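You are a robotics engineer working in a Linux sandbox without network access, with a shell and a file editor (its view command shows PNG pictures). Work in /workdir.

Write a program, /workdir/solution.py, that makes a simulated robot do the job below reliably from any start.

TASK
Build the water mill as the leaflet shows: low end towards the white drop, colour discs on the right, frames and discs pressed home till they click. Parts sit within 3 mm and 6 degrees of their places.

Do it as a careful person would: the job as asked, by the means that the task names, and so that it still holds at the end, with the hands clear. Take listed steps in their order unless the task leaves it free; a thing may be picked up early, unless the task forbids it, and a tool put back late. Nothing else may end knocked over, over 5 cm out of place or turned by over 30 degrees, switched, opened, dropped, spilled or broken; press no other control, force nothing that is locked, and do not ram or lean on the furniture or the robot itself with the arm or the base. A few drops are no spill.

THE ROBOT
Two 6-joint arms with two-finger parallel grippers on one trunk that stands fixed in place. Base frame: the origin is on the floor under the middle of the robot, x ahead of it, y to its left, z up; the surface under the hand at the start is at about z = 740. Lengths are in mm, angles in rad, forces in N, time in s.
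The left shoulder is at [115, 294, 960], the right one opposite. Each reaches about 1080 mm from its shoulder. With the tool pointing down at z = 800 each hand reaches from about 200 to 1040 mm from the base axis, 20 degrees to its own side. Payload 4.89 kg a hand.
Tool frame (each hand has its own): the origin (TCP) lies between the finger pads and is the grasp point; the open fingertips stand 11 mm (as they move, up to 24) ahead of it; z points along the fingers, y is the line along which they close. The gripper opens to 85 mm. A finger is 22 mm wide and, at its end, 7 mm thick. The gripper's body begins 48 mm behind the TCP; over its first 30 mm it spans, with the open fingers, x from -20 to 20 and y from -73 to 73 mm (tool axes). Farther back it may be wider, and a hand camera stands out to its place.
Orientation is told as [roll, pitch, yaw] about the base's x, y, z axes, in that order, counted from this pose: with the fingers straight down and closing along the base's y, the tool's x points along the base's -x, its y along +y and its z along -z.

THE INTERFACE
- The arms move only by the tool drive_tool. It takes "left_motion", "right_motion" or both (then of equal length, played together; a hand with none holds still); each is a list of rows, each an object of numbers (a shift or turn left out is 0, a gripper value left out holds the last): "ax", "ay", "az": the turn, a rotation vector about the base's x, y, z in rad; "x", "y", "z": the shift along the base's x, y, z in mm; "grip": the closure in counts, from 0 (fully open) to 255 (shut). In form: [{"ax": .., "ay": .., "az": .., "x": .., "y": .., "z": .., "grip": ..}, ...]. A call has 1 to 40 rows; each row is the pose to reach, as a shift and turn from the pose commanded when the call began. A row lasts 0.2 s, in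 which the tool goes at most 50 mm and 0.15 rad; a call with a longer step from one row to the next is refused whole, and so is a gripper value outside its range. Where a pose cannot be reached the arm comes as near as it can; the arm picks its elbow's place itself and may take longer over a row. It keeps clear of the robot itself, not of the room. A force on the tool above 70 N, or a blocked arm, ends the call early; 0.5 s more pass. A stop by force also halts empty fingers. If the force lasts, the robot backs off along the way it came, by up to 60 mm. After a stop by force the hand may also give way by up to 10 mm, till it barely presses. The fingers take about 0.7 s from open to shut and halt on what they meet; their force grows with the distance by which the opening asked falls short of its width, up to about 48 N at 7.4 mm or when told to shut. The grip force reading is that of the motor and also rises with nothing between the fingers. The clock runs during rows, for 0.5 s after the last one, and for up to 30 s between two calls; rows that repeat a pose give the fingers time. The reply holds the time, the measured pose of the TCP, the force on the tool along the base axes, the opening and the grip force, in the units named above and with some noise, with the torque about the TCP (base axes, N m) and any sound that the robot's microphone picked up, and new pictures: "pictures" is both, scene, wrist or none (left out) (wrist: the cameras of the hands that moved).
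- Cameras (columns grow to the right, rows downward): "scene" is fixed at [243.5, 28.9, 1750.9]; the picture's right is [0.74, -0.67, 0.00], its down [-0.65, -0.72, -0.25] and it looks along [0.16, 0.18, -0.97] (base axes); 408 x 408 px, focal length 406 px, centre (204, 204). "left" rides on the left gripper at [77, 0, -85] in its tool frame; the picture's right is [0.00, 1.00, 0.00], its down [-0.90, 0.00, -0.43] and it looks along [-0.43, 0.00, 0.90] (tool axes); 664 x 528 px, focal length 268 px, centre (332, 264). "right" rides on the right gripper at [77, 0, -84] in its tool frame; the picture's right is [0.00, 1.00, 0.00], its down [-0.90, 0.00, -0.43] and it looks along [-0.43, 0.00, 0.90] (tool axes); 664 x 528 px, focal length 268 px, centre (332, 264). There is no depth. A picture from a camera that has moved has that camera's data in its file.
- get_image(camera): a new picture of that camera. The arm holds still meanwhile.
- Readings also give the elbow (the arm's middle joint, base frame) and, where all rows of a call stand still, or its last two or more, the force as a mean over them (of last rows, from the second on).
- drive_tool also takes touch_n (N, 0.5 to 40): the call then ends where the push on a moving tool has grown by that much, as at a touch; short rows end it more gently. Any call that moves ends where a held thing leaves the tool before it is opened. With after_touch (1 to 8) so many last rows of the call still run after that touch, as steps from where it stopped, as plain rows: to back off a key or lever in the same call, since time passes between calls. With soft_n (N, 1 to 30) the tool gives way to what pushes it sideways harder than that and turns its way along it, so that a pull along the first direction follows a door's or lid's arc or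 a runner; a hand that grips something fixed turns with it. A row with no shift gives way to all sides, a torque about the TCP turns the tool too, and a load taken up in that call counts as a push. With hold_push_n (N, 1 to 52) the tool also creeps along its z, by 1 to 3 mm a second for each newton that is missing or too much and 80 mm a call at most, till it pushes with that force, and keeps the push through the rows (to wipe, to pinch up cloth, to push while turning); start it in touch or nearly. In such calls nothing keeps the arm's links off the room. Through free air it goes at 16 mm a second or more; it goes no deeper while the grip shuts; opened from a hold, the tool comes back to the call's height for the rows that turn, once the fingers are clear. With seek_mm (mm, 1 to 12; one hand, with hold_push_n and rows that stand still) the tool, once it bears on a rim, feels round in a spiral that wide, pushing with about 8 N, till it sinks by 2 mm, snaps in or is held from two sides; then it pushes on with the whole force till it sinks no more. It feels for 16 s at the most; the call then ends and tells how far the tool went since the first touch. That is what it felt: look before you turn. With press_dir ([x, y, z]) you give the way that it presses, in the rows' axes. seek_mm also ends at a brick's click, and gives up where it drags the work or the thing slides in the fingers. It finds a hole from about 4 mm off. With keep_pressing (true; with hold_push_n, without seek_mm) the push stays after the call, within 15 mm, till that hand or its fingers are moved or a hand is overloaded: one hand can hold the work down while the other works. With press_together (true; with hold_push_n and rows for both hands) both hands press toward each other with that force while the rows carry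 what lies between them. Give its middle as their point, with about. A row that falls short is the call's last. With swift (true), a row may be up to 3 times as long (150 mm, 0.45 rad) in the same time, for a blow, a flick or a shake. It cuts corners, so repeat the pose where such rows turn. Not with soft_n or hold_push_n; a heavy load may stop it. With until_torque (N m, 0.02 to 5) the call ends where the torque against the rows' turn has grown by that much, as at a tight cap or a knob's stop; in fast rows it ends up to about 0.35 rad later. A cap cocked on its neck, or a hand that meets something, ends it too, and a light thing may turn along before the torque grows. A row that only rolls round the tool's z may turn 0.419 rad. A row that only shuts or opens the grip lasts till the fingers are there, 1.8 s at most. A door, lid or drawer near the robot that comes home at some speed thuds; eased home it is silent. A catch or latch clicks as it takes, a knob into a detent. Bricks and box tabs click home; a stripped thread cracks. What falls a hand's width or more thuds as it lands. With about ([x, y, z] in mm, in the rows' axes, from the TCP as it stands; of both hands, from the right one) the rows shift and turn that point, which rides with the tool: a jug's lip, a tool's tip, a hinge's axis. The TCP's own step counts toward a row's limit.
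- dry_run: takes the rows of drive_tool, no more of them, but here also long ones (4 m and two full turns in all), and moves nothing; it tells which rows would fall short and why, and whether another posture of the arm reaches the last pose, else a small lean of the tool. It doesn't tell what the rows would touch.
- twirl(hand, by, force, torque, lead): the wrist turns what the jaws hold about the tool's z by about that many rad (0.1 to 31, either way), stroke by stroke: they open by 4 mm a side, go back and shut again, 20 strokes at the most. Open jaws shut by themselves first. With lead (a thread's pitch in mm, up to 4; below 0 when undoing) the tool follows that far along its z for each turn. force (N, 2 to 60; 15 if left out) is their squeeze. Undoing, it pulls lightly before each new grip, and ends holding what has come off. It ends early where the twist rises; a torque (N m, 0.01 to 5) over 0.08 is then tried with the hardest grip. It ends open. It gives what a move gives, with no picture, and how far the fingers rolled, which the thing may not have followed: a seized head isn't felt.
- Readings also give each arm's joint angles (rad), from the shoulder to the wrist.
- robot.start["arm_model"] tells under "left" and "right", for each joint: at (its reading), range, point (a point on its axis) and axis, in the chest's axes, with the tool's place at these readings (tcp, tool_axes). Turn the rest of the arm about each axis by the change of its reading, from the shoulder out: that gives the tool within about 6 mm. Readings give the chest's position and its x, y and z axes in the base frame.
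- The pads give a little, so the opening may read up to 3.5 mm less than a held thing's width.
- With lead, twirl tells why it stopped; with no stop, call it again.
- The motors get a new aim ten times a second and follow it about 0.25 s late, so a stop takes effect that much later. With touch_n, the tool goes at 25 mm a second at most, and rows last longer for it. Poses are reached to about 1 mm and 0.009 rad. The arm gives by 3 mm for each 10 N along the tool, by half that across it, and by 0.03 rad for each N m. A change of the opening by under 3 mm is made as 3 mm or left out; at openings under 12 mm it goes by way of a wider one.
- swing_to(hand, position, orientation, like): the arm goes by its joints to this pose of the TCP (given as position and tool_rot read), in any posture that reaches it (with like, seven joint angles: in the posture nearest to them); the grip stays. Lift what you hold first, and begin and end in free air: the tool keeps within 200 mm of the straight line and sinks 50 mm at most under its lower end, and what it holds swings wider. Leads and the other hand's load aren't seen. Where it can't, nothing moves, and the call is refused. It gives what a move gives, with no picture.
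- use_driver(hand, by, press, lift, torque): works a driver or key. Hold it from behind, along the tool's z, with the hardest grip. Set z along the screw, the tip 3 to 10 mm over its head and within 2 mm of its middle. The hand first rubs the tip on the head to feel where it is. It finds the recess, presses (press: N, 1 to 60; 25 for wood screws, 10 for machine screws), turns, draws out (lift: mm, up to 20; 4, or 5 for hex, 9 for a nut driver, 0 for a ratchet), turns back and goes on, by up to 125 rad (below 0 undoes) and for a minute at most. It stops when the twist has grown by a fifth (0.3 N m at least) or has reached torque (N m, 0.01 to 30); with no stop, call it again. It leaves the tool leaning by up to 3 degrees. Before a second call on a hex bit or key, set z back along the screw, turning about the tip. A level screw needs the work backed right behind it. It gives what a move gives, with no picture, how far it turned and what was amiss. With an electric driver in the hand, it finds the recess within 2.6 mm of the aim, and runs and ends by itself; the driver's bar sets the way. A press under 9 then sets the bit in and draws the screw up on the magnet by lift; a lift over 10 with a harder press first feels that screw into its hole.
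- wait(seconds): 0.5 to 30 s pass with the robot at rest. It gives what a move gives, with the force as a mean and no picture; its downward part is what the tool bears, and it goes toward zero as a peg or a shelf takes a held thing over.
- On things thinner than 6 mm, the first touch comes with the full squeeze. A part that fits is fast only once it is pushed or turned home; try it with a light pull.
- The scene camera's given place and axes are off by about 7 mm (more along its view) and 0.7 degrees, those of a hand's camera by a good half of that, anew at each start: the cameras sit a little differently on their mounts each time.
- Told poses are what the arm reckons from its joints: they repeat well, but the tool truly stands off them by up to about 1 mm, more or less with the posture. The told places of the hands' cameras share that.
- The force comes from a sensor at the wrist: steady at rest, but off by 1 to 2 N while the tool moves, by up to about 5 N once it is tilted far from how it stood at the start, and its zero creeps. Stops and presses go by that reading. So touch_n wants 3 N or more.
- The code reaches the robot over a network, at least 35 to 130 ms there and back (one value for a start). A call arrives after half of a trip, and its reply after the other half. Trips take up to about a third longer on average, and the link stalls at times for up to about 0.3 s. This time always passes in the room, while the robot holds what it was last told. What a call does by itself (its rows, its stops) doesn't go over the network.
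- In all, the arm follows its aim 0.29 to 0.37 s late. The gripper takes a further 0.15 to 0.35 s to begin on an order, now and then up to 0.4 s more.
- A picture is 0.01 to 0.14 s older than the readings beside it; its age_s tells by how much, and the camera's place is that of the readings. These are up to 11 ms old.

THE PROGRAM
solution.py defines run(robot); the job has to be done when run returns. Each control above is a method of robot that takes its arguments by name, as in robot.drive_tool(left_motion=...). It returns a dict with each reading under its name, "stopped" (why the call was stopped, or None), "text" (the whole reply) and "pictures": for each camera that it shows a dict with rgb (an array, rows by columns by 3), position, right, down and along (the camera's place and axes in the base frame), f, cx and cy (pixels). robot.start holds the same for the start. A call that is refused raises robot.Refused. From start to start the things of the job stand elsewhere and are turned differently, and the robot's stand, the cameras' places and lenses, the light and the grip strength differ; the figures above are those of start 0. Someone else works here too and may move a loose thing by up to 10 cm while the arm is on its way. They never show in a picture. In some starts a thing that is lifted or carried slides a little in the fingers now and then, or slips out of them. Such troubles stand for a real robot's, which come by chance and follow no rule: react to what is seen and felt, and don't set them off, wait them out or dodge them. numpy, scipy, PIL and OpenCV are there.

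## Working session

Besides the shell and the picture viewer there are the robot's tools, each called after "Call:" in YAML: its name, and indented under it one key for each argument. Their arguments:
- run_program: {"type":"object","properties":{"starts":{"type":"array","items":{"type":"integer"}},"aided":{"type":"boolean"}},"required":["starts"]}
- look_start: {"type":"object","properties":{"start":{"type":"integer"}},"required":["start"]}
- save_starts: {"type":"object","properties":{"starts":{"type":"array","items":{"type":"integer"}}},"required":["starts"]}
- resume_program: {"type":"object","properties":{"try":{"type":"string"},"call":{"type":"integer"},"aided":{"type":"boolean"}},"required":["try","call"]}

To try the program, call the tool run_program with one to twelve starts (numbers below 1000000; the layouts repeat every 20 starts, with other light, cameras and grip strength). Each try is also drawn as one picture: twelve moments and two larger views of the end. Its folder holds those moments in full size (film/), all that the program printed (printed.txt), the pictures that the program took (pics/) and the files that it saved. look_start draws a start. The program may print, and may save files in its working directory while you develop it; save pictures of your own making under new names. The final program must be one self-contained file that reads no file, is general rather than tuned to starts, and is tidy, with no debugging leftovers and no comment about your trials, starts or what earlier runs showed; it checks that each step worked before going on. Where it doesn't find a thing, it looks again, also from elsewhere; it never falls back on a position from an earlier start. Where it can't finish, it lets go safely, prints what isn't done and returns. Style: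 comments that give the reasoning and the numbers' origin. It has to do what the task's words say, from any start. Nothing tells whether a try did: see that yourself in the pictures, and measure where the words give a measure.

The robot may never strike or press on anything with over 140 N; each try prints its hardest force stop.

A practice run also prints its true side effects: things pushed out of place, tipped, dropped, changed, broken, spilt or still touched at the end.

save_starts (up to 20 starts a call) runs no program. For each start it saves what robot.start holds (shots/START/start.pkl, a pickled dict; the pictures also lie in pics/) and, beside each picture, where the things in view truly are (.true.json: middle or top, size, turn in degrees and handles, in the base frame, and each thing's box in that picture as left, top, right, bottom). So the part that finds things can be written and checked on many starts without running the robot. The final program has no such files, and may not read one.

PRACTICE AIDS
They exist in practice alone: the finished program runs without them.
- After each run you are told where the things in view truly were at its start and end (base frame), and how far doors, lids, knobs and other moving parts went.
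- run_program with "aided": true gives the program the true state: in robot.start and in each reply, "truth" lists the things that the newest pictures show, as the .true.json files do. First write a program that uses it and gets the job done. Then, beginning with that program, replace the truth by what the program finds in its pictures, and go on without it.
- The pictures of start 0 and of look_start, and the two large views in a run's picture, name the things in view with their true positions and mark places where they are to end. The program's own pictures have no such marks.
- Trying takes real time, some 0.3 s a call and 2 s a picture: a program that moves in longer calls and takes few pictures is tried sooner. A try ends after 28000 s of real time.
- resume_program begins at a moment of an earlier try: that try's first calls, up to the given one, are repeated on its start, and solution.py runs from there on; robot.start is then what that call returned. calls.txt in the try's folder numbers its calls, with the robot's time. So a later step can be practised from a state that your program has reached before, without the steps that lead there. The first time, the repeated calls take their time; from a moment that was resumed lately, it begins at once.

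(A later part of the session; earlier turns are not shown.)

```bash
cd /workdir && cut -c1-175 runs/028_start27/log.txt | grep -v "look left" | head -90
```

```text
== checkpoint 100 after call 100
===== second frame cpu 1
   TAKE frame [483.2 361.5 805. ] [107.28  -8.69  26.34] None
#102 t157.4 l 7r g166  p[541.9, 231.0, 829.1] F[-0.3, 0.5, 0.2] M[-0.08, 0.01, 0.02] o29.5  
   fit frame sup 0.95 n 172 dx [-0.5   1.18 -0.  ] [0.03 0.04 0.07] -> [483.1 360.4 805.7] [107.31  -8.76  26.3 ]
#104 t158.7 l 2r  p[543.1, 230.4, 819.6] F[-1.1, 0.8, -0.6] M[-0.14, -0.13, 0.02] o29.5  
#105 t160.8 l 7r {'touch_n': 8} p[547.6, 232.6, 786.9] F[-1.7, 0.2, 6.4] M[-0.13, -0.08, -0.04] o29.5  
#106 t162.5 l 2r g255  p[548.0, 232.6, 786.9] F[-0.6, 0.5, 3.1] M[-0.06, -0.2, 0.02] o26.5  
   TAKE frame [483.1 360.4 805.7] [107.31  -8.76  26.3 ] lean in part 120 dir [ 0.   -0.87  0.5 ] world [ 0.23 -0.13 -0.96] w26.4
#107 t164.2 l 5r  p[547.7, 232.3, 810.3] F[0.1, 0.2, -1.8] M[-0.12, 0.01, 0.0] o26.5  
   fit frame sup 0.77 n 116 dx [-0.65  0.01  0.24] [-1.06  0.56 -1.25] -> [479.6 357.5 829.9] [107.66  -9.07  27.79]
#110 t169.6 l 20r  p[404.7, 57.0, 999.5] F[-0.4, 1.2, -2.6] M[-0.34, 0.02, 0.06] o26.5  
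#111 t171.1 l 4r  p[368.6, 13.1, 999.2] F[-0.8, 1.2, -2.8] M[-0.36, -0.05, 0.1] o26.5  
   fit frame sup 0.79 n 118 dx [ 0.42 -0.58  1.02] [-0.25 -0.04  0.03] -> [ 483.4   71.8 1063.1] [138.27 -44.33 -91.37]
#114 t176.3 r 20r g171  p[448.6, -32.0, 1114.9] F[-1.6, -1.2, -1.0] M[0.08, -0.08, -0.21] o28.4  
#115 t177.4 r 2r  p[445.0, -28.9, 1106.1] F[-1.6, -1.8, -1.3] M[0.17, -0.11, -0.21] o28.4  
#116 t179.5 r 7r {'touch_n': 8} p[430.9, -19.6, 1075.4] F[-1.2, -1.1, -1.2] M[0.11, -0.07, -0.14] o28.4  
#117 t181.2 r 2r g255  p[430.9, -19.7, 1075.4] F[-1.0, -1.5, -0.8] M[0.17, -0.01, -0.22] o12.1  
   TAKE frame [ 483.4   71.8 1063.1] [138.27 -44.33 -91.37] lean in part 75 dir [-0.97  0.   -0.26] world [ 0.19  0.82 -0.54] w12
#118 t182.7 l 2r g166  p[368.7, 13.2, 999.3] F[-1.0, 1.7, -2.3] M[-0.43, -0.13, 0.1] o30.1  
#119 t184.4 l 5r  p[355.6, 42.4, 1029.6] F[-0.9, 1.1, -2.7] M[-0.4, -0.13, 0.12] o30.1  
#121 t189.4 l 20r  p[298.7, 335.9, 1107.9] F[0.5, -0.1, -0.3] M[0.0, 0.09, 0.01] o30.1  
#122 t190.9 l 4r  p[290.3, 379.9, 1120.4] F[1.0, 0.0, -0.2] M[0.01, 0.13, 0.0] o30.1  
#124 t194.0 r 11r  p[417.3, -34.2, 1060.1] F[-1.8, -1.4, -1.2] M[0.11, -0.15, -0.11] o12.1  
#126 t196.8 l 9r  p[388.7, 22.3, 1162.8] F[-0.7, -0.6, -0.3] M[0.05, -0.05, 0.03] o30.1  
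#127 t198.5 l 2r g0  p[388.8, 22.4, 1162.7] F[-0.8, -0.4, -0.5] M[0.03, -0.07, 0.02] o85.1  
#130 t203.2 l 18r  p[423.5, -6.8, 1163.6] F[0.9, -0.8, 1.1] M[0.03, 0.13, 0.0] o85.1  
   fit frame sup 0.88 n 413 dx [-0.83 -0.56 -1.18] [ 0.18 -0.21  0.15] -> [498.5 -11.8 993.4] [  70.52  -37.47 -106.33]
#133 t207.6 l 16r g166  p[375.3, 101.5, 1087.6] F[0.0, 0.9, -2.6] M[-0.34, -0.03, 0.06] o30.4  
   fit frame sup 0.86 n 192 dx [-0.86  1.14  0.01] [ 0.22 -0.07  0.07] -> [499.  -12.5 994.4] [  70.39  -37.47 -106.46]
#135 t208.9 l 2r  p[374.9, 95.4, 1080.4] F[-0.7, 0.9, -1.4] M[-0.25, -0.06, 0.12] o30.1  
#136 t211.1 l 7r {'touch_n': 8} p[368.7, 75.4, 1052.8] F[-0.3, 1.7, -1.6] M[-0.33, -0.06, 0.12] o30.1  
#137 t212.8 l 2r g255  p[368.6, 75.2, 1053.1] F[-0.6, 1.0, -0.9] M[-0.69, -0.09, -0.18] o26.5  
   TAKE frame [499.  -12.5 994.4] [  70.39  -37.47 -106.46] lean in part 50 dir [ 0.   -0.77 -0.64] world [ 0.17 -0.65 -0.74] w26.4
#138 t214.5 r 2r g177  p[417.7, -34.1, 1060.6] F[-2.0, -0.9, -1.3] M[0.12, -0.22, -0.16] o25.9  
#139 t216.2 r 5r  p[397.8, -62.3, 1089.1] F[-1.3, -1.1, -1.7] M[0.16, -0.15, -0.1] o25.9  
#141 t219.0 r 10r  p[289.6, -380.0, 1120.6] F[0.5, -0.6, -0.5] M[0.1, 0.07, 0.0] o25.9  
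#143 t224.3 l 20r  p[499.6, 300.4, 1097.7] F[-1.0, 1.0, -2.8] M[-0.31, -0.07, 0.18] o26.5  
#144 t226.2 l 6r  p[500.2, 299.7, 949.9] F[-0.8, 0.3, -3.0] M[-0.27, -0.05, 0.17] o26.5  
   fit frame sup 0.69 n 170 dx [0.1  0.04 0.8 ] [ 0.06  0.25 -0.2 ] -> [502.5 278.6 783. ] [0.   0.22 3.58]
   fit basin sup 0.93 n 402 dx [-1.88 -2.38 -1.17] [ 0.03  0.51 -0.52] -> [492.2 225.4 738.8] [0.03 0.51 3.14]
#146 t227.7 l 2r  p[500.7, 298.9, 935.9] F[-0.8, 0.7, -2.7] M[-0.27, -0.03, 0.16] o26.5  
   fit frame sup 0.71 n 170 dx [-0.31 -0.18 -0.01] [0.04 0.04 0.05] -> [502.6 277.8 768.8] [-0.03  0.38  3.15]
   fit basin sup 0.93 n 419 dx [ 0.34  0.17 -1.18] [-0.01  0.52 -0.02] -> [492.5 225.6 738.8] [-0.01  0.52  3.12]
#148 t229.3 l 2r  p[500.7, 299.2, 932.5] F[-0.7, 1.6, -2.5] M[-0.31, -0.02, 0.14] o26.5  
#149 t233.6 l 19r {'touch_n': 5} p[501.0, 299.1, 915.2] F[-1.5, 0.9, -0.9] M[-0.3, -0.06, 0.22] o26.5 stopped in row 18 (left hand): the force on the tool changed by as much a
   fit frame sup 0.75 n 141 dx [0.23 0.35 0.11] [-0.07 -0.16 -0.07] -> [502.3 277.9 748.2] [0.02 0.49 3.15]
   fit basin sup 0.90 n 433 dx [ 0.13 -0.35 -0.97] [-0.    0.53  0.03] -> [492.6 225.2 739. ] [-0.    0.53  3.15]
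#151 t235.6 l 2r g166  p[500.3, 299.0, 915.5] F[-0.8, 1.6, -2.7] M[-0.45, -0.04, 0.16] o30.1  
#152 t237.3 l 5r  p[500.2, 299.0, 960.3] F[-0.6, 0.5, -2.7] M[-0.35, -0.03, 0.14] o30.1  
   fit frame sup 0.84 n 105 dx [0.76 0.1  0.85] [-0.12  1.15  0.21] -> [500.9 277.7 747.8] [-0.11  1.68  3.36]
   fit basin sup 0.92 n 411 dx [-0.37 -0.27 -1.31] [0.   0.5  0.05] -> [492.3 225.  738.7] [0.  0.5 3.2]
== checkpoint 153 after call 153
===== second frame cpu 6
#155 t242.7 l 20r g255  p[502.4, 281.7, 947.9] F[0.7, 0.8, -0.9] M[-0.12, 0.12, -0.01] o0.0  
#156 t244.3 l 5r g255  p[502.5, 277.7, 946.0] F[0.6, 0.2, 0.0] M[-0.02, 0.11, -0.01] o0.0  
#157 t247.4 l 13r {'touch_n': 5} p[502.5, 277.6, 933.3] F[1.0, 0.2, 0.9] M[-0.01, 0.13, 0.0] o0.0 stopped in row 12 (left hand): the force on the tool changed by as much as wa
#158 t249.5 l 7r  p[502.5, 277.4, 933.0] F[-1.6, 0.2, 12.7] M[0.03, 0.25, 0.01] o0.0  
#159 t251.6 l 7r  p[502.4, 277.5, 932.9] F[-6.3, 0.3, 25.3] M[0.04, 0.42, 0.0] o0.0  
#160 t253.7 l 7r  p[501.8, 277.6, 932.0] F[-9.1, 0.4, 33.3] M[0.02, 0.37, -0.01] o0.0  {'heard': 'snap'}
#161 t255.9 l 7r  p[502.3, 277.8, 932.9] F[1.6, 0.3, 0.6] M[-0.02, 0.24, -0.02] o0.0  
#162 t257.2 l 3r  p[502.7, 277.7, 948.2] F[0.5, 0.4, -0.6] M[-0.04, 0.07, -0.02] o0.0  
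#163 t259.3 l 2r g0  p[502.6, 277.7, 948.1] F[0.3, 0.3, -0.3] M[-0.03, 0.05, -0.02] o85.1  
   fit basin sup 0.92 n 654 dx [ 3.86 -0.42 -0.8 ] [-0.08 -0.19  0.24] -> [496.2 224.7 739.2] [-0.08 -0.19  3.45]
#166 t262.9 l 12r  p[290.8, 379.9, 1119.6] F[1.3, 0.4, 0.2] M[-0.03, 0.19, -0.02] o85.1  
The mill is built.
```

View /workdir/runs/028_start27/film.png

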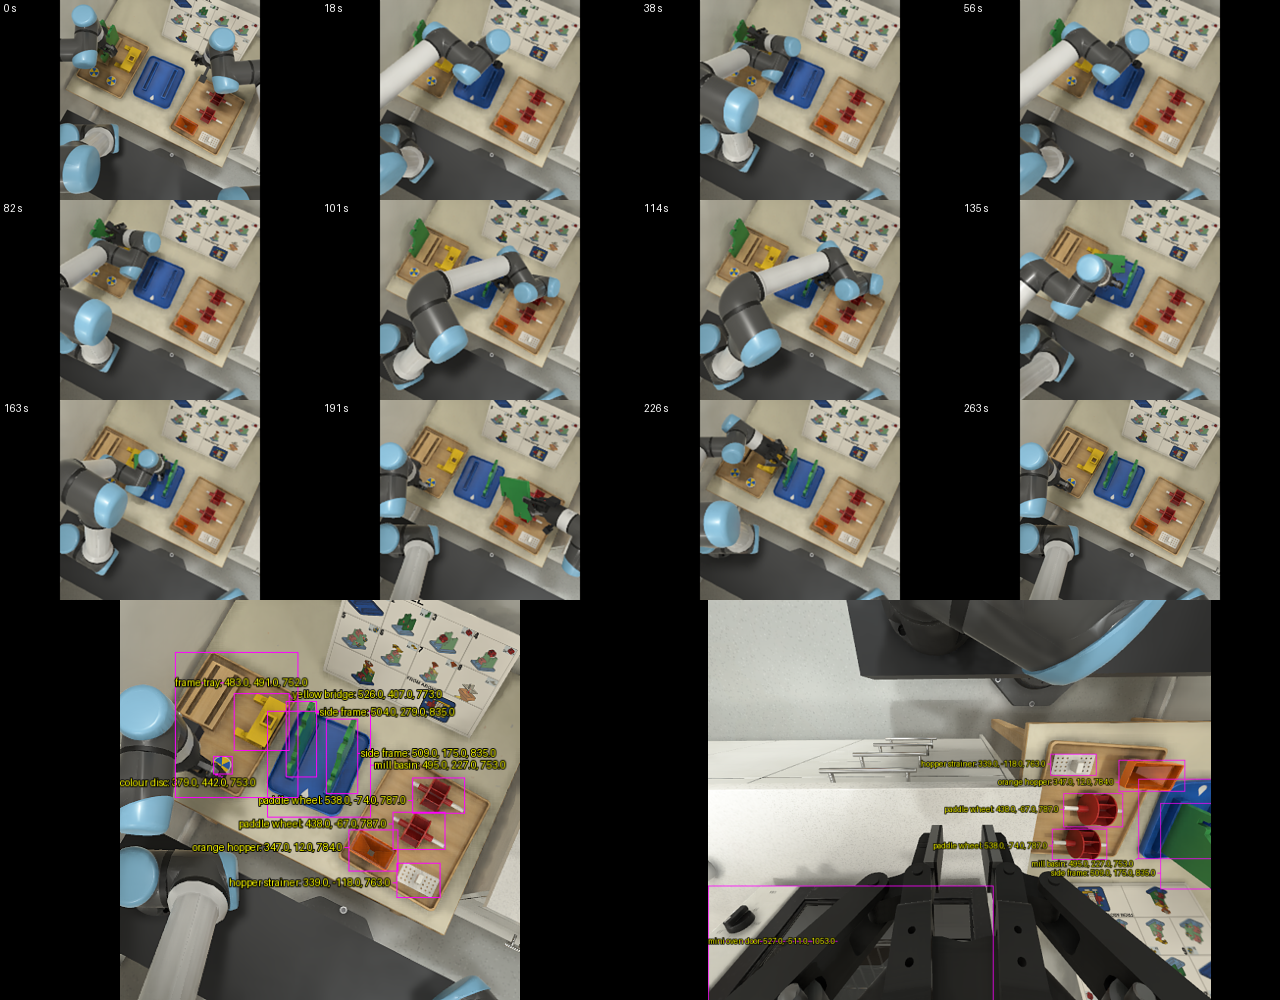

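```bash
cd /workdir && ls && wc -l src/*
```

```text
all.txt
dev
m.png
m1.png
pics
runs
shots
solution.py
src
start0
   120 src/10_geometry.py
   248 src/20_shapes.py
   452 src/30_vision.py
   381 src/40_arms.py
   367 src/50_bench.py
   153 src/55_grips.py
   395 src/60_job.py
  2116 total
```

```bash
cd /workdir && cat src/60_job.py
```

```text
# ------------------------------------------------------------------- the job

def way_out(T):
    """The way on which open fingers at a pose pass what is between them: steeply up if they point down."""
    return unit(UP - T[2, 1] * T[:3, 1]) if T[2, 2] < -0.45 else -T[:3, 2]


class Job(Bench):
    """The left hand places all parts; the right one helps to press the discs on, and to change grips."""

    SETBACKS = 12       # after so many the job is given up
    HANDS_APART = 6.0   # at a hand-over; the two arms' told places differ by up to 2 mm
    MEETING_PLACES = ((0, -130, 220), (0, -130, 320), (-70, -200, 280), (70, -200, 280))    # from the basin

    def __init__(self, robot):
        super().__init__(robot)
        self.places = leaflet()

    # ---- choosing grips

    def free_goals(self, place):
        return [goal for goal in place.goals if not any(
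            t.shape is place.shape and norm(t.place - apply(self.basin.T, goal[:3, 3])) < 20 for t in self.mill)]

    def plan(self, hand, place, thing):
        """For each grip, the goals at which the hand is clear with it, the best first.

        The best is where the tool is most upright and, of the two slots, the one
        further from the rack: so no frame has to be carried over the other.
        """
        obstacles, free, plans = self.obstacles(hand, [thing]), self.free_goals(place), {}
        shifts = [shift(), shift(*place.exit), shift(*place.way * (place.entry + 20))]
        for grip in place.grips:
            def rank(goal):
                return round((goal @ grip.T)[2, 2], 3), (self.basin.T @ goal)[1, 3]

            goals = [goal for goal in sorted(free, key=rank)[:5] if all(
                obstacles.distance(hand.balls(self.basin.T @ S @ goal @ grip.T, grip.parting, laden=False)) > 3
                for S in shifts)]
            if goals:
                plans[grip] = goals
        return plans

    def usable(self, hand, thing, grips, T=None):
        """The grips that have room at a thing, or would have if it lay at T."""
        T = thing.T if T is None else T
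        around, itself = self.obstacles(hand, [thing]), Obstacles(Thing(thing.shape, T).blocks())
        for grip in grips:
            tool = T @ grip.T
            # What lies on something is taken from above, and squeezed from its sides.
            if (thing is self.other(hand).load or tool[2, 2] < -0.45 and abs(tool[2, 1]) < 0.72) and all(
                    itself.distance(gripper_balls(at, grip.opening)) > -2.5
                    and around.distance(hand.balls(at, grip.opening, laden=False)) > 0.5
                    for at in (shift(*way_out(tool) * rise) @ tool for rise in (0, 12, 25, 45))):
                yield grip

    def meetings(self, giver, grips):
        """Poses of a held part, each with a grip for the other hand that has room; the handiest first."""
        taker, thing, held = self.other(giver), giver.load, inv(giver.hold)
        fingers = gripper_balls(held, giver.opening + 14)
        grips = [grip for grip in grips if room_between(grip.balls, fingers) > self.HANDS_APART]
        # It is handiest if each tool points from its own shoulder down towards the part.
        turns = Rotation.random(1500, random_state=0).as_matrix()
        tools = np.array([held[:3, 2]] + [grip.T[:3, 2] for grip in grips]) @ turns.transpose(0, 2, 1)
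        ease = tools[:, 1:] @ (0.3, 0.6 * taker.side, -0.74) + tools[:, :1] @ (0.3, 0.6 * giver.side, -0.74)
        ease -= np.linspace(0, 0.4, len(grips))     # the grips are listed by how well they hold
        around = Obstacles(self.obstacles(giver).blocks)
        for k, (x, y, z) in itertools.product(np.argsort(-ease, axis=None)[:400], self.MEETING_PLACES):
            grip = grips[k % len(grips)]
            T = pose(self.basin.place + (x, y, z), turns[k // len(grips)]) @ shift(*-thing.shape.middle)
            tool, arm = T @ grip.T, giver.balls(T @ held, laden=False)
            ways = (taker.balls(shift(*way_out(tool) * back) @ tool, grip.opening) for back in (0, 20, 45))
            if min(around.distance(arm), around.distance(skin_balls(thing.shape, T))) > 25 and all(
                    around.distance(balls) > self.MARGIN and room_between(balls, arm) > self.HANDS_APART
                    for balls in ways):
                yield T, grip

    # ---- taking and putting down

    def take(self, hand, thing, grips):
        """Grasps a thing with the first grip that has room, looking again just before.

        Returns that grip, or None if none of them can be reached.
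        """
        def above(grip, rise):
            return shift(*way_out(thing.T @ grip.T) * rise) @ thing.T @ grip.T

        for _ in range(5):
            grip = next((grip for grip in self.usable(hand, thing, grips)
                         if self.travel(hand, above(grip, 45), grip.opening)), None)
            if not grip:
                return None
            if hand is self.left:   # the right camera's mount is not known so well
                self.refind(self.look(hand), thing)
            distance, angle = gap(hand.aim, above(grip, 45))
            if distance > 8 or angle > 0.1:
                continue
            self.slide(hand, above(grip, 35))
            if not self.feel(hand, above(grip, 0), 8) and gap(hand.T, above(grip, 0))[0] < 3:
                self.grip(hand, 0)
                if abs(hand.opening - grip.width) < 3:
                    hand.width, hand.parting = hand.opening, grip.parting
                    hand.carry(thing)
                    return grip
                self.grip(hand, grip.opening)
            self.slide(hand, above(grip, 45))
        raise Trouble(f"the {thing.shape.name} could not be grasped")

    def lift(self, hand):
        """Lifts the load out of its stand. A fallen part may sag as it is lifted, so it is looked at."""
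        self.slide(hand, shift(z=25) @ hand.aim, 8)
        if not hand.load.level:
            self.measure(hand, with_mill=False)
        hand.load.level = False

    def let_go(self, hand, way):
        hand.carry(None)
        self.grip(hand, hand.parting)
        self.slide(hand, shift(*way) @ hand.aim, 12)

    def lodgings(self, hand, thing, hold, ways):
        """Free poses on the trays and in the basin at which the hand can set a thing down."""
        spots = [apply(tray.T, (x, y, 0))[:2].tolist() + [TRAY_FLOOR] for tray in self.trays.values()
                 for x in range(-105, 106, 35) for y in range(-80, 81, 40)]
        spots += [apply(self.basin.T, (x, 0, BASIN_FLOOR)) for x in (-40, 0, 40) if len(self.mill) < 3]
        spots += [apply(t.T, (0, 0, 16)) for t in self.things if t.shape is RACK]   # between its slots
        spots = sorted(np.array(spots), key=lambda spot: norm(spot - thing.middle))
        obstacles, shape = self.obstacles(hand, [thing]), thing.shape
        for rest, towards in itertools.product(ways, range(0, 360, 30)):
            centred = spun("z", towards + heading(self.basin.T)) @ rest @ shift(*-shape.middle)
            centred[2, 3] -= apply(centred, shape.corners)[:, 2].min()
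            tool = centred @ inv(hold)
            if tool[2, 2] > 0.3 or abs(tool[2, 1]) > 0.7:
                continue
            # Raised by 8 mm, the thing has to be 6 mm from all around it.
            free = (T for T in (shift(*spot) @ centred for spot in spots)
                    if obstacles.distance(skin_balls(shape, shift(z=8) @ T)) > 6
                    and obstacles.distance(hand.balls(T @ inv(hold), hand.parting, laden=False)) > 1)
            yield from itertools.islice(free, 4)

    def set_down(self, hand, poses):
        """Puts the load down at the first of some poses that can be reached; tells if it did."""
        for T in itertools.islice(poses, 8):
            tool = T @ inv(hand.hold)
            if self.travel(hand, shift(z=25) @ tool):
                self.feel(hand, shift(z=-5) @ tool, 4, 1.5)
                self.let_go(hand, 45 * way_out(tool))
                return True
        return False

    def pass_on(self, giver, grips):
        """Hands the load to the other hand, which takes it by one of some grips; gives that grip."""
        taker, thing = self.other(giver), giver.load
        for T, grip in itertools.islice(self.meetings(giver, grips), 12):
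            if not self.travel(giver, T @ inv(giver.hold)):
                continue
            if giver is self.left:
                self.measure(giver, with_mill=False)
            else:
                fit(self.look_round(thing.middle, 240, 2), [floating(thing, LYING)], self.things, (10, 8, 6, 4, 3, 2))
                giver.carry(thing)
            if self.take(taker, thing, [grip]):
                self.let_go(giver, -45 * giver.T[:3, 2])
                self.park(giver)
                return grip
            self.park(taker)
        raise Trouble(f"the hands cannot meet at the {thing.shape.name}")

    def pick_up(self, thing, place, plans):
        """Gets a part into the left hand by a planned grip, if need be by way of the right hand."""
        def apart(grip, others):
            return any(room_between(grip.balls, other.balls) > self.HANDS_APART for other in others)

        hand = self.left
        grip = self.take(hand, thing, plans)
        if grip:
            self.lift(hand)
            return grip
        # The right hand grasps blind, so its fingers have to open wide.
        spare = spare_grips(thing.shape)
        helps = [grip for grip in spare if grip.opening > grip.width + 15 and apart(grip, plans)]
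        if not self.take(hand, thing, [g for g in self.usable(hand, thing, place.grips + spare) if apart(g, helps)]):
            return None
        self.lift(hand)
        self.pass_on(hand, helps)
        return self.pass_on(self.right, plans)

    # ---- building

    def insert(self, hand, place, goals):
        """Brings the load to a goal, lined up by sight; where it catches, a little aside."""
        way, entry = place.way, place.entry
        u, v = np.eye(3)[np.abs(way) < 0.5]

        def tool(offset):
            return self.basin.T @ shift(*offset) @ goal @ inv(hand.hold)

        for _ in range(4):
            for goal in goals:
                if self.travel(hand, tool(way * (entry + 20))):
                    break
            else:
                raise Trouble(f"there is no way to the {place.name}'s place")
            self.measure(hand)
            if gap(hand.aim, tool(way * (entry + 20)))[0] < 12:
                break
        # Downwards the touch tells the end. Sideways the mill slides before a touch
        # is felt, so the part first goes 5 mm in, and the picture tells if it caught.
        stages = (-3,) if way @ UP else (entry - 5, 0.5)
        try:
            # The parts find their way in from about 1 mm off.
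            for a, b in ((0, 0), (0, 0), (0, 1), (0, -1), (1, 0), (-1, 0), (0, 2), (0, -2)):
                aside = 1.3 * (a * u + b * v)
                self.slide(hand, tool(aside + way * (entry + 5)))
                self.measure(hand)
                self.slide(hand, tool(aside + way * (entry + 2)))
                for height in stages:
                    self.feel(hand, tool(aside + way * height), 5, 1.2)
                    self.measure(hand)
                    if (apply(inv(self.basin.T), hand.load.place) - goal[:3, 3]) @ way > max(height, 0) + 3:
                        break
                else:
                    return goal
            raise Trouble(f"the {place.name} does not go into its place")
        except Trouble:
            self.slide(hand, shift(*self.basin.T[:3, :3] @ way * (entry + 20)) @ hand.aim, 12)
            raise

    def press(self, place, pushes):
        """Presses harder step by step until it clicks, and eases off.

        `pushes` gives each hand's pose at the touch and the direction to press in.
        """
        def go(force):
            goals = {hand: shift(*give(T, force * way)) @ T for hand, (T, way) in pushes.items()}
            self.drive({hand: [blend(hand.aim, T, min(k / 5, 1)) for k in range(1, 8)] for hand, T in goals.items()})

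        place.presses += 1
        try:
            for force in (12, 22, 32, 42, 52):      # push fits take up to 45 N
                if not self.clicks:
                    go(force)
            go(0)
            self.drive({hand: [shift(*-back * way) @ T for back in (7, 15, 15)] for hand, (T, way) in pushes.items()})
        finally:
            place.thing.fast = self.clicks > 0

    def poke(self, hand, point, way, turns):
        """Brings the shut fingertips 15 mm before a point, turned in one of some ways.

        Gives their pose at the touch, where their foremost edge is on the point.
        """
        obstacles = self.obstacles(hand)
        for axes in turns:
            edges = apply(axes, [(x, 0, tip_ahead(0)) for x in (-11, 11)])
            T = shift(*point - edges[edges @ way > (edges @ way).max() - 1].mean(0)) @ axes
            before = shift(*-15 * way) @ T
            if obstacles.distance(hand.balls(before, 0)) > 6 and self.travel(hand, before, 0):
                return T
        raise Trouble(f"the {hand.name} hand finds no way to press")

    def press_frame(self, place):
        """Presses on the front horn, over the slot's middle; held, it would slide and wedge a finger."""
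        hand, towards = self.left, 90 + (heading(self.basin.T) + 90) % 180 - 90
        T = self.poke(hand, apply(place.thing.T, (0, 0, FRAME_TOP)), -UP,
                      [leaning(lean, towards, spin) for lean in (0, 20, -20, 40) for spin in (180, 0)])
        if not self.feel(hand, shift(z=-3) @ T, 5, 1.5):
            self.slide(hand, shift(z=15) @ T)
            raise Trouble(f"the {place.name} is not felt")
        self.press(place, {hand: (hand.aim, -UP)})
        # The hand that brings the next frame hides the basin, so this is the time to measure it.
        self.grip(hand, FULL_OPENING)
        if not self.fit_mill([self.look(hand)]):
            raise Trouble("the mill is not where it was")

    def press_disc(self, place):
        """The mill is light, so one hand presses the disc and the other the axle's far end."""
        x, _, z = place.goals[0][:3, 3]
        along = self.basin.T[:3, 1]
        ends = [((x, LONG_END + DISC_BORE - DISC_THICK - 1, z), along), ((x, SHORT_END, z), -along)]
        pushes = {}
        for hand, (point, way) in zip((self.left, self.right), sorted(ends, key=lambda end: end[1][1])):
            towards = np.degrees(np.arctan2(way[1], way[0]))
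            turns = [pose(axes=turn(np.radians(roll) * hand.side * way)) @ leaning(lean, towards, spin)
                     for roll in (0, -25, 25, -45) for lean in (40, 32, 50, 25, 60) for spin in (0, 180)]
            pushes[hand] = self.poke(hand, apply(self.basin.T, point), way, turns), way
        self.drive({hand: [blend(hand.aim, T, min(k / 5, 1)) for k in range(1, 7)] for hand, (T, _) in pushes.items()})
        self.press(place, pushes)
        self.park(self.right)

    def fit_in(self, place, thing, goal):
        place.thing, thing.T = thing, self.basin.T @ goal
        self.mill.append(thing)

    def fetch(self, place):
        """Takes a part for a place and sets it in."""
        hand = self.left
        # A fallen part goes first, as it may lie on others. Else the nearest leaves the hand most room.
        parts = sorted(self.loose(place.shape), key=lambda t: (t.level, norm(t.middle[:2])))
        for thing in parts:
            plans = self.plan(hand, place, thing)
            grip = self.pick_up(thing, place, plans)
            if grip:
                break
        else:
            raise Trouble(f"the {place.name} " + ("lies out of reach" if parts else "is not to be seen"))
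        self.fit_in(place, thing, self.insert(hand, place, plans[grip]))
        self.let_go(hand, self.basin.T[:3, :3] @ place.exit)
        # The task allows 3 mm; a frame or a disc is yet to be pressed.
        slack = 6 if place.clicks else 2.6
        view = self.look(hand)
        if self.misplaced([view], thing, slack):
            if self.misplaced([view] + self.look_round(thing.middle, 260, 2), thing, slack):
                self.forget(thing)
                raise Trouble(f"the {place.name} does not sit right")

    def is_done(self, place):
        return place.thing in self.mill and (place.thing.fast or not place.clicks or place.presses >= 3)

    def build(self, place):
        """Takes a place one step further."""
        if place.thing not in self.mill:
            place.presses = self.clicks = 0
            # A part that slipped out right over its place may have fallen into it.
            for thing, goal in itertools.product(self.loose(place.shape), self.free_goals(place)):
                distance, angle = gap(thing.T, self.basin.T @ goal)
                if distance < 3 and angle < (0.05 if place.shape.axis is None else 0.15):
                    return self.fit_in(place, thing, goal)
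            self.fetch(place)
        elif place.shape is FRAME:
            self.press_frame(place)
        else:
            self.press_disc(place)

    def clear_hands(self):
        """Sets down what is held, and draws the right hand back."""
        for hand in (self.left, self.right):
            load = hand.load
            if load:
                if not self.set_down(hand, self.lodgings(hand, load, hand.hold, rests(load.shape))):
                    self.feel(hand, shift(z=TABLE - 5 - apply(load.T, load.shape.corners)[:, 2].min()) @ hand.aim, 4)
                    self.let_go(hand, 45 * way_out(hand.T))
                self.forget(load)
        self.park(self.right)

    def assemble(self):
        """Works through the leaflet; after each setback, and at the end, it looks everything over."""
        setbacks, surveyed, sure = 0, False, True
        while True:
            try:
                if not surveyed:
                    self.survey()
                    surveyed = True
                if not sure:
                    self.clear_hands()
                    self.review()
                    sure = True
                place = next((place for place in self.places if not self.is_done(place)), None)
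                if place:
                    self.build(place)
                elif self.inspect():
                    return
            except Trouble as trouble:
                print(f"Setback: {trouble}.")
                setbacks, sure = setbacks + 1, False
                if setbacks >= self.SETBACKS:
                    return

    def inspect(self):
        """Looks at the finished mill from three sides."""
        views = self.look_round(apply(self.basin.T, (0, 0, 170)), 330)
        for place in self.places:
            if views and not place.thing.fast and self.misplaced(views, place.thing, 3):
                self.forget(place.thing)
                raise Trouble(f"the {place.name} does not sit right")
        return True

    def finish(self):
        """Leaves the hands empty and clear, and tells what is not done."""
        try:
            self.clear_hands()
            self.park(self.left)
        except Trouble as trouble:
            print(f"Not clear: {trouble}.")
        undone = [f"the {place.name} is not " + ("pressed home" if place.thing in self.mill else "in its place")
                  for place in self.places if place.thing not in self.mill or place.clicks and not place.thing.fast]
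        print("Not done: " + "; ".join(undone) + "." if undone else "The mill is built.")


def run(robot):
    job = Job(robot)
    try:
        job.assemble()
    finally:
        job.finish()
```

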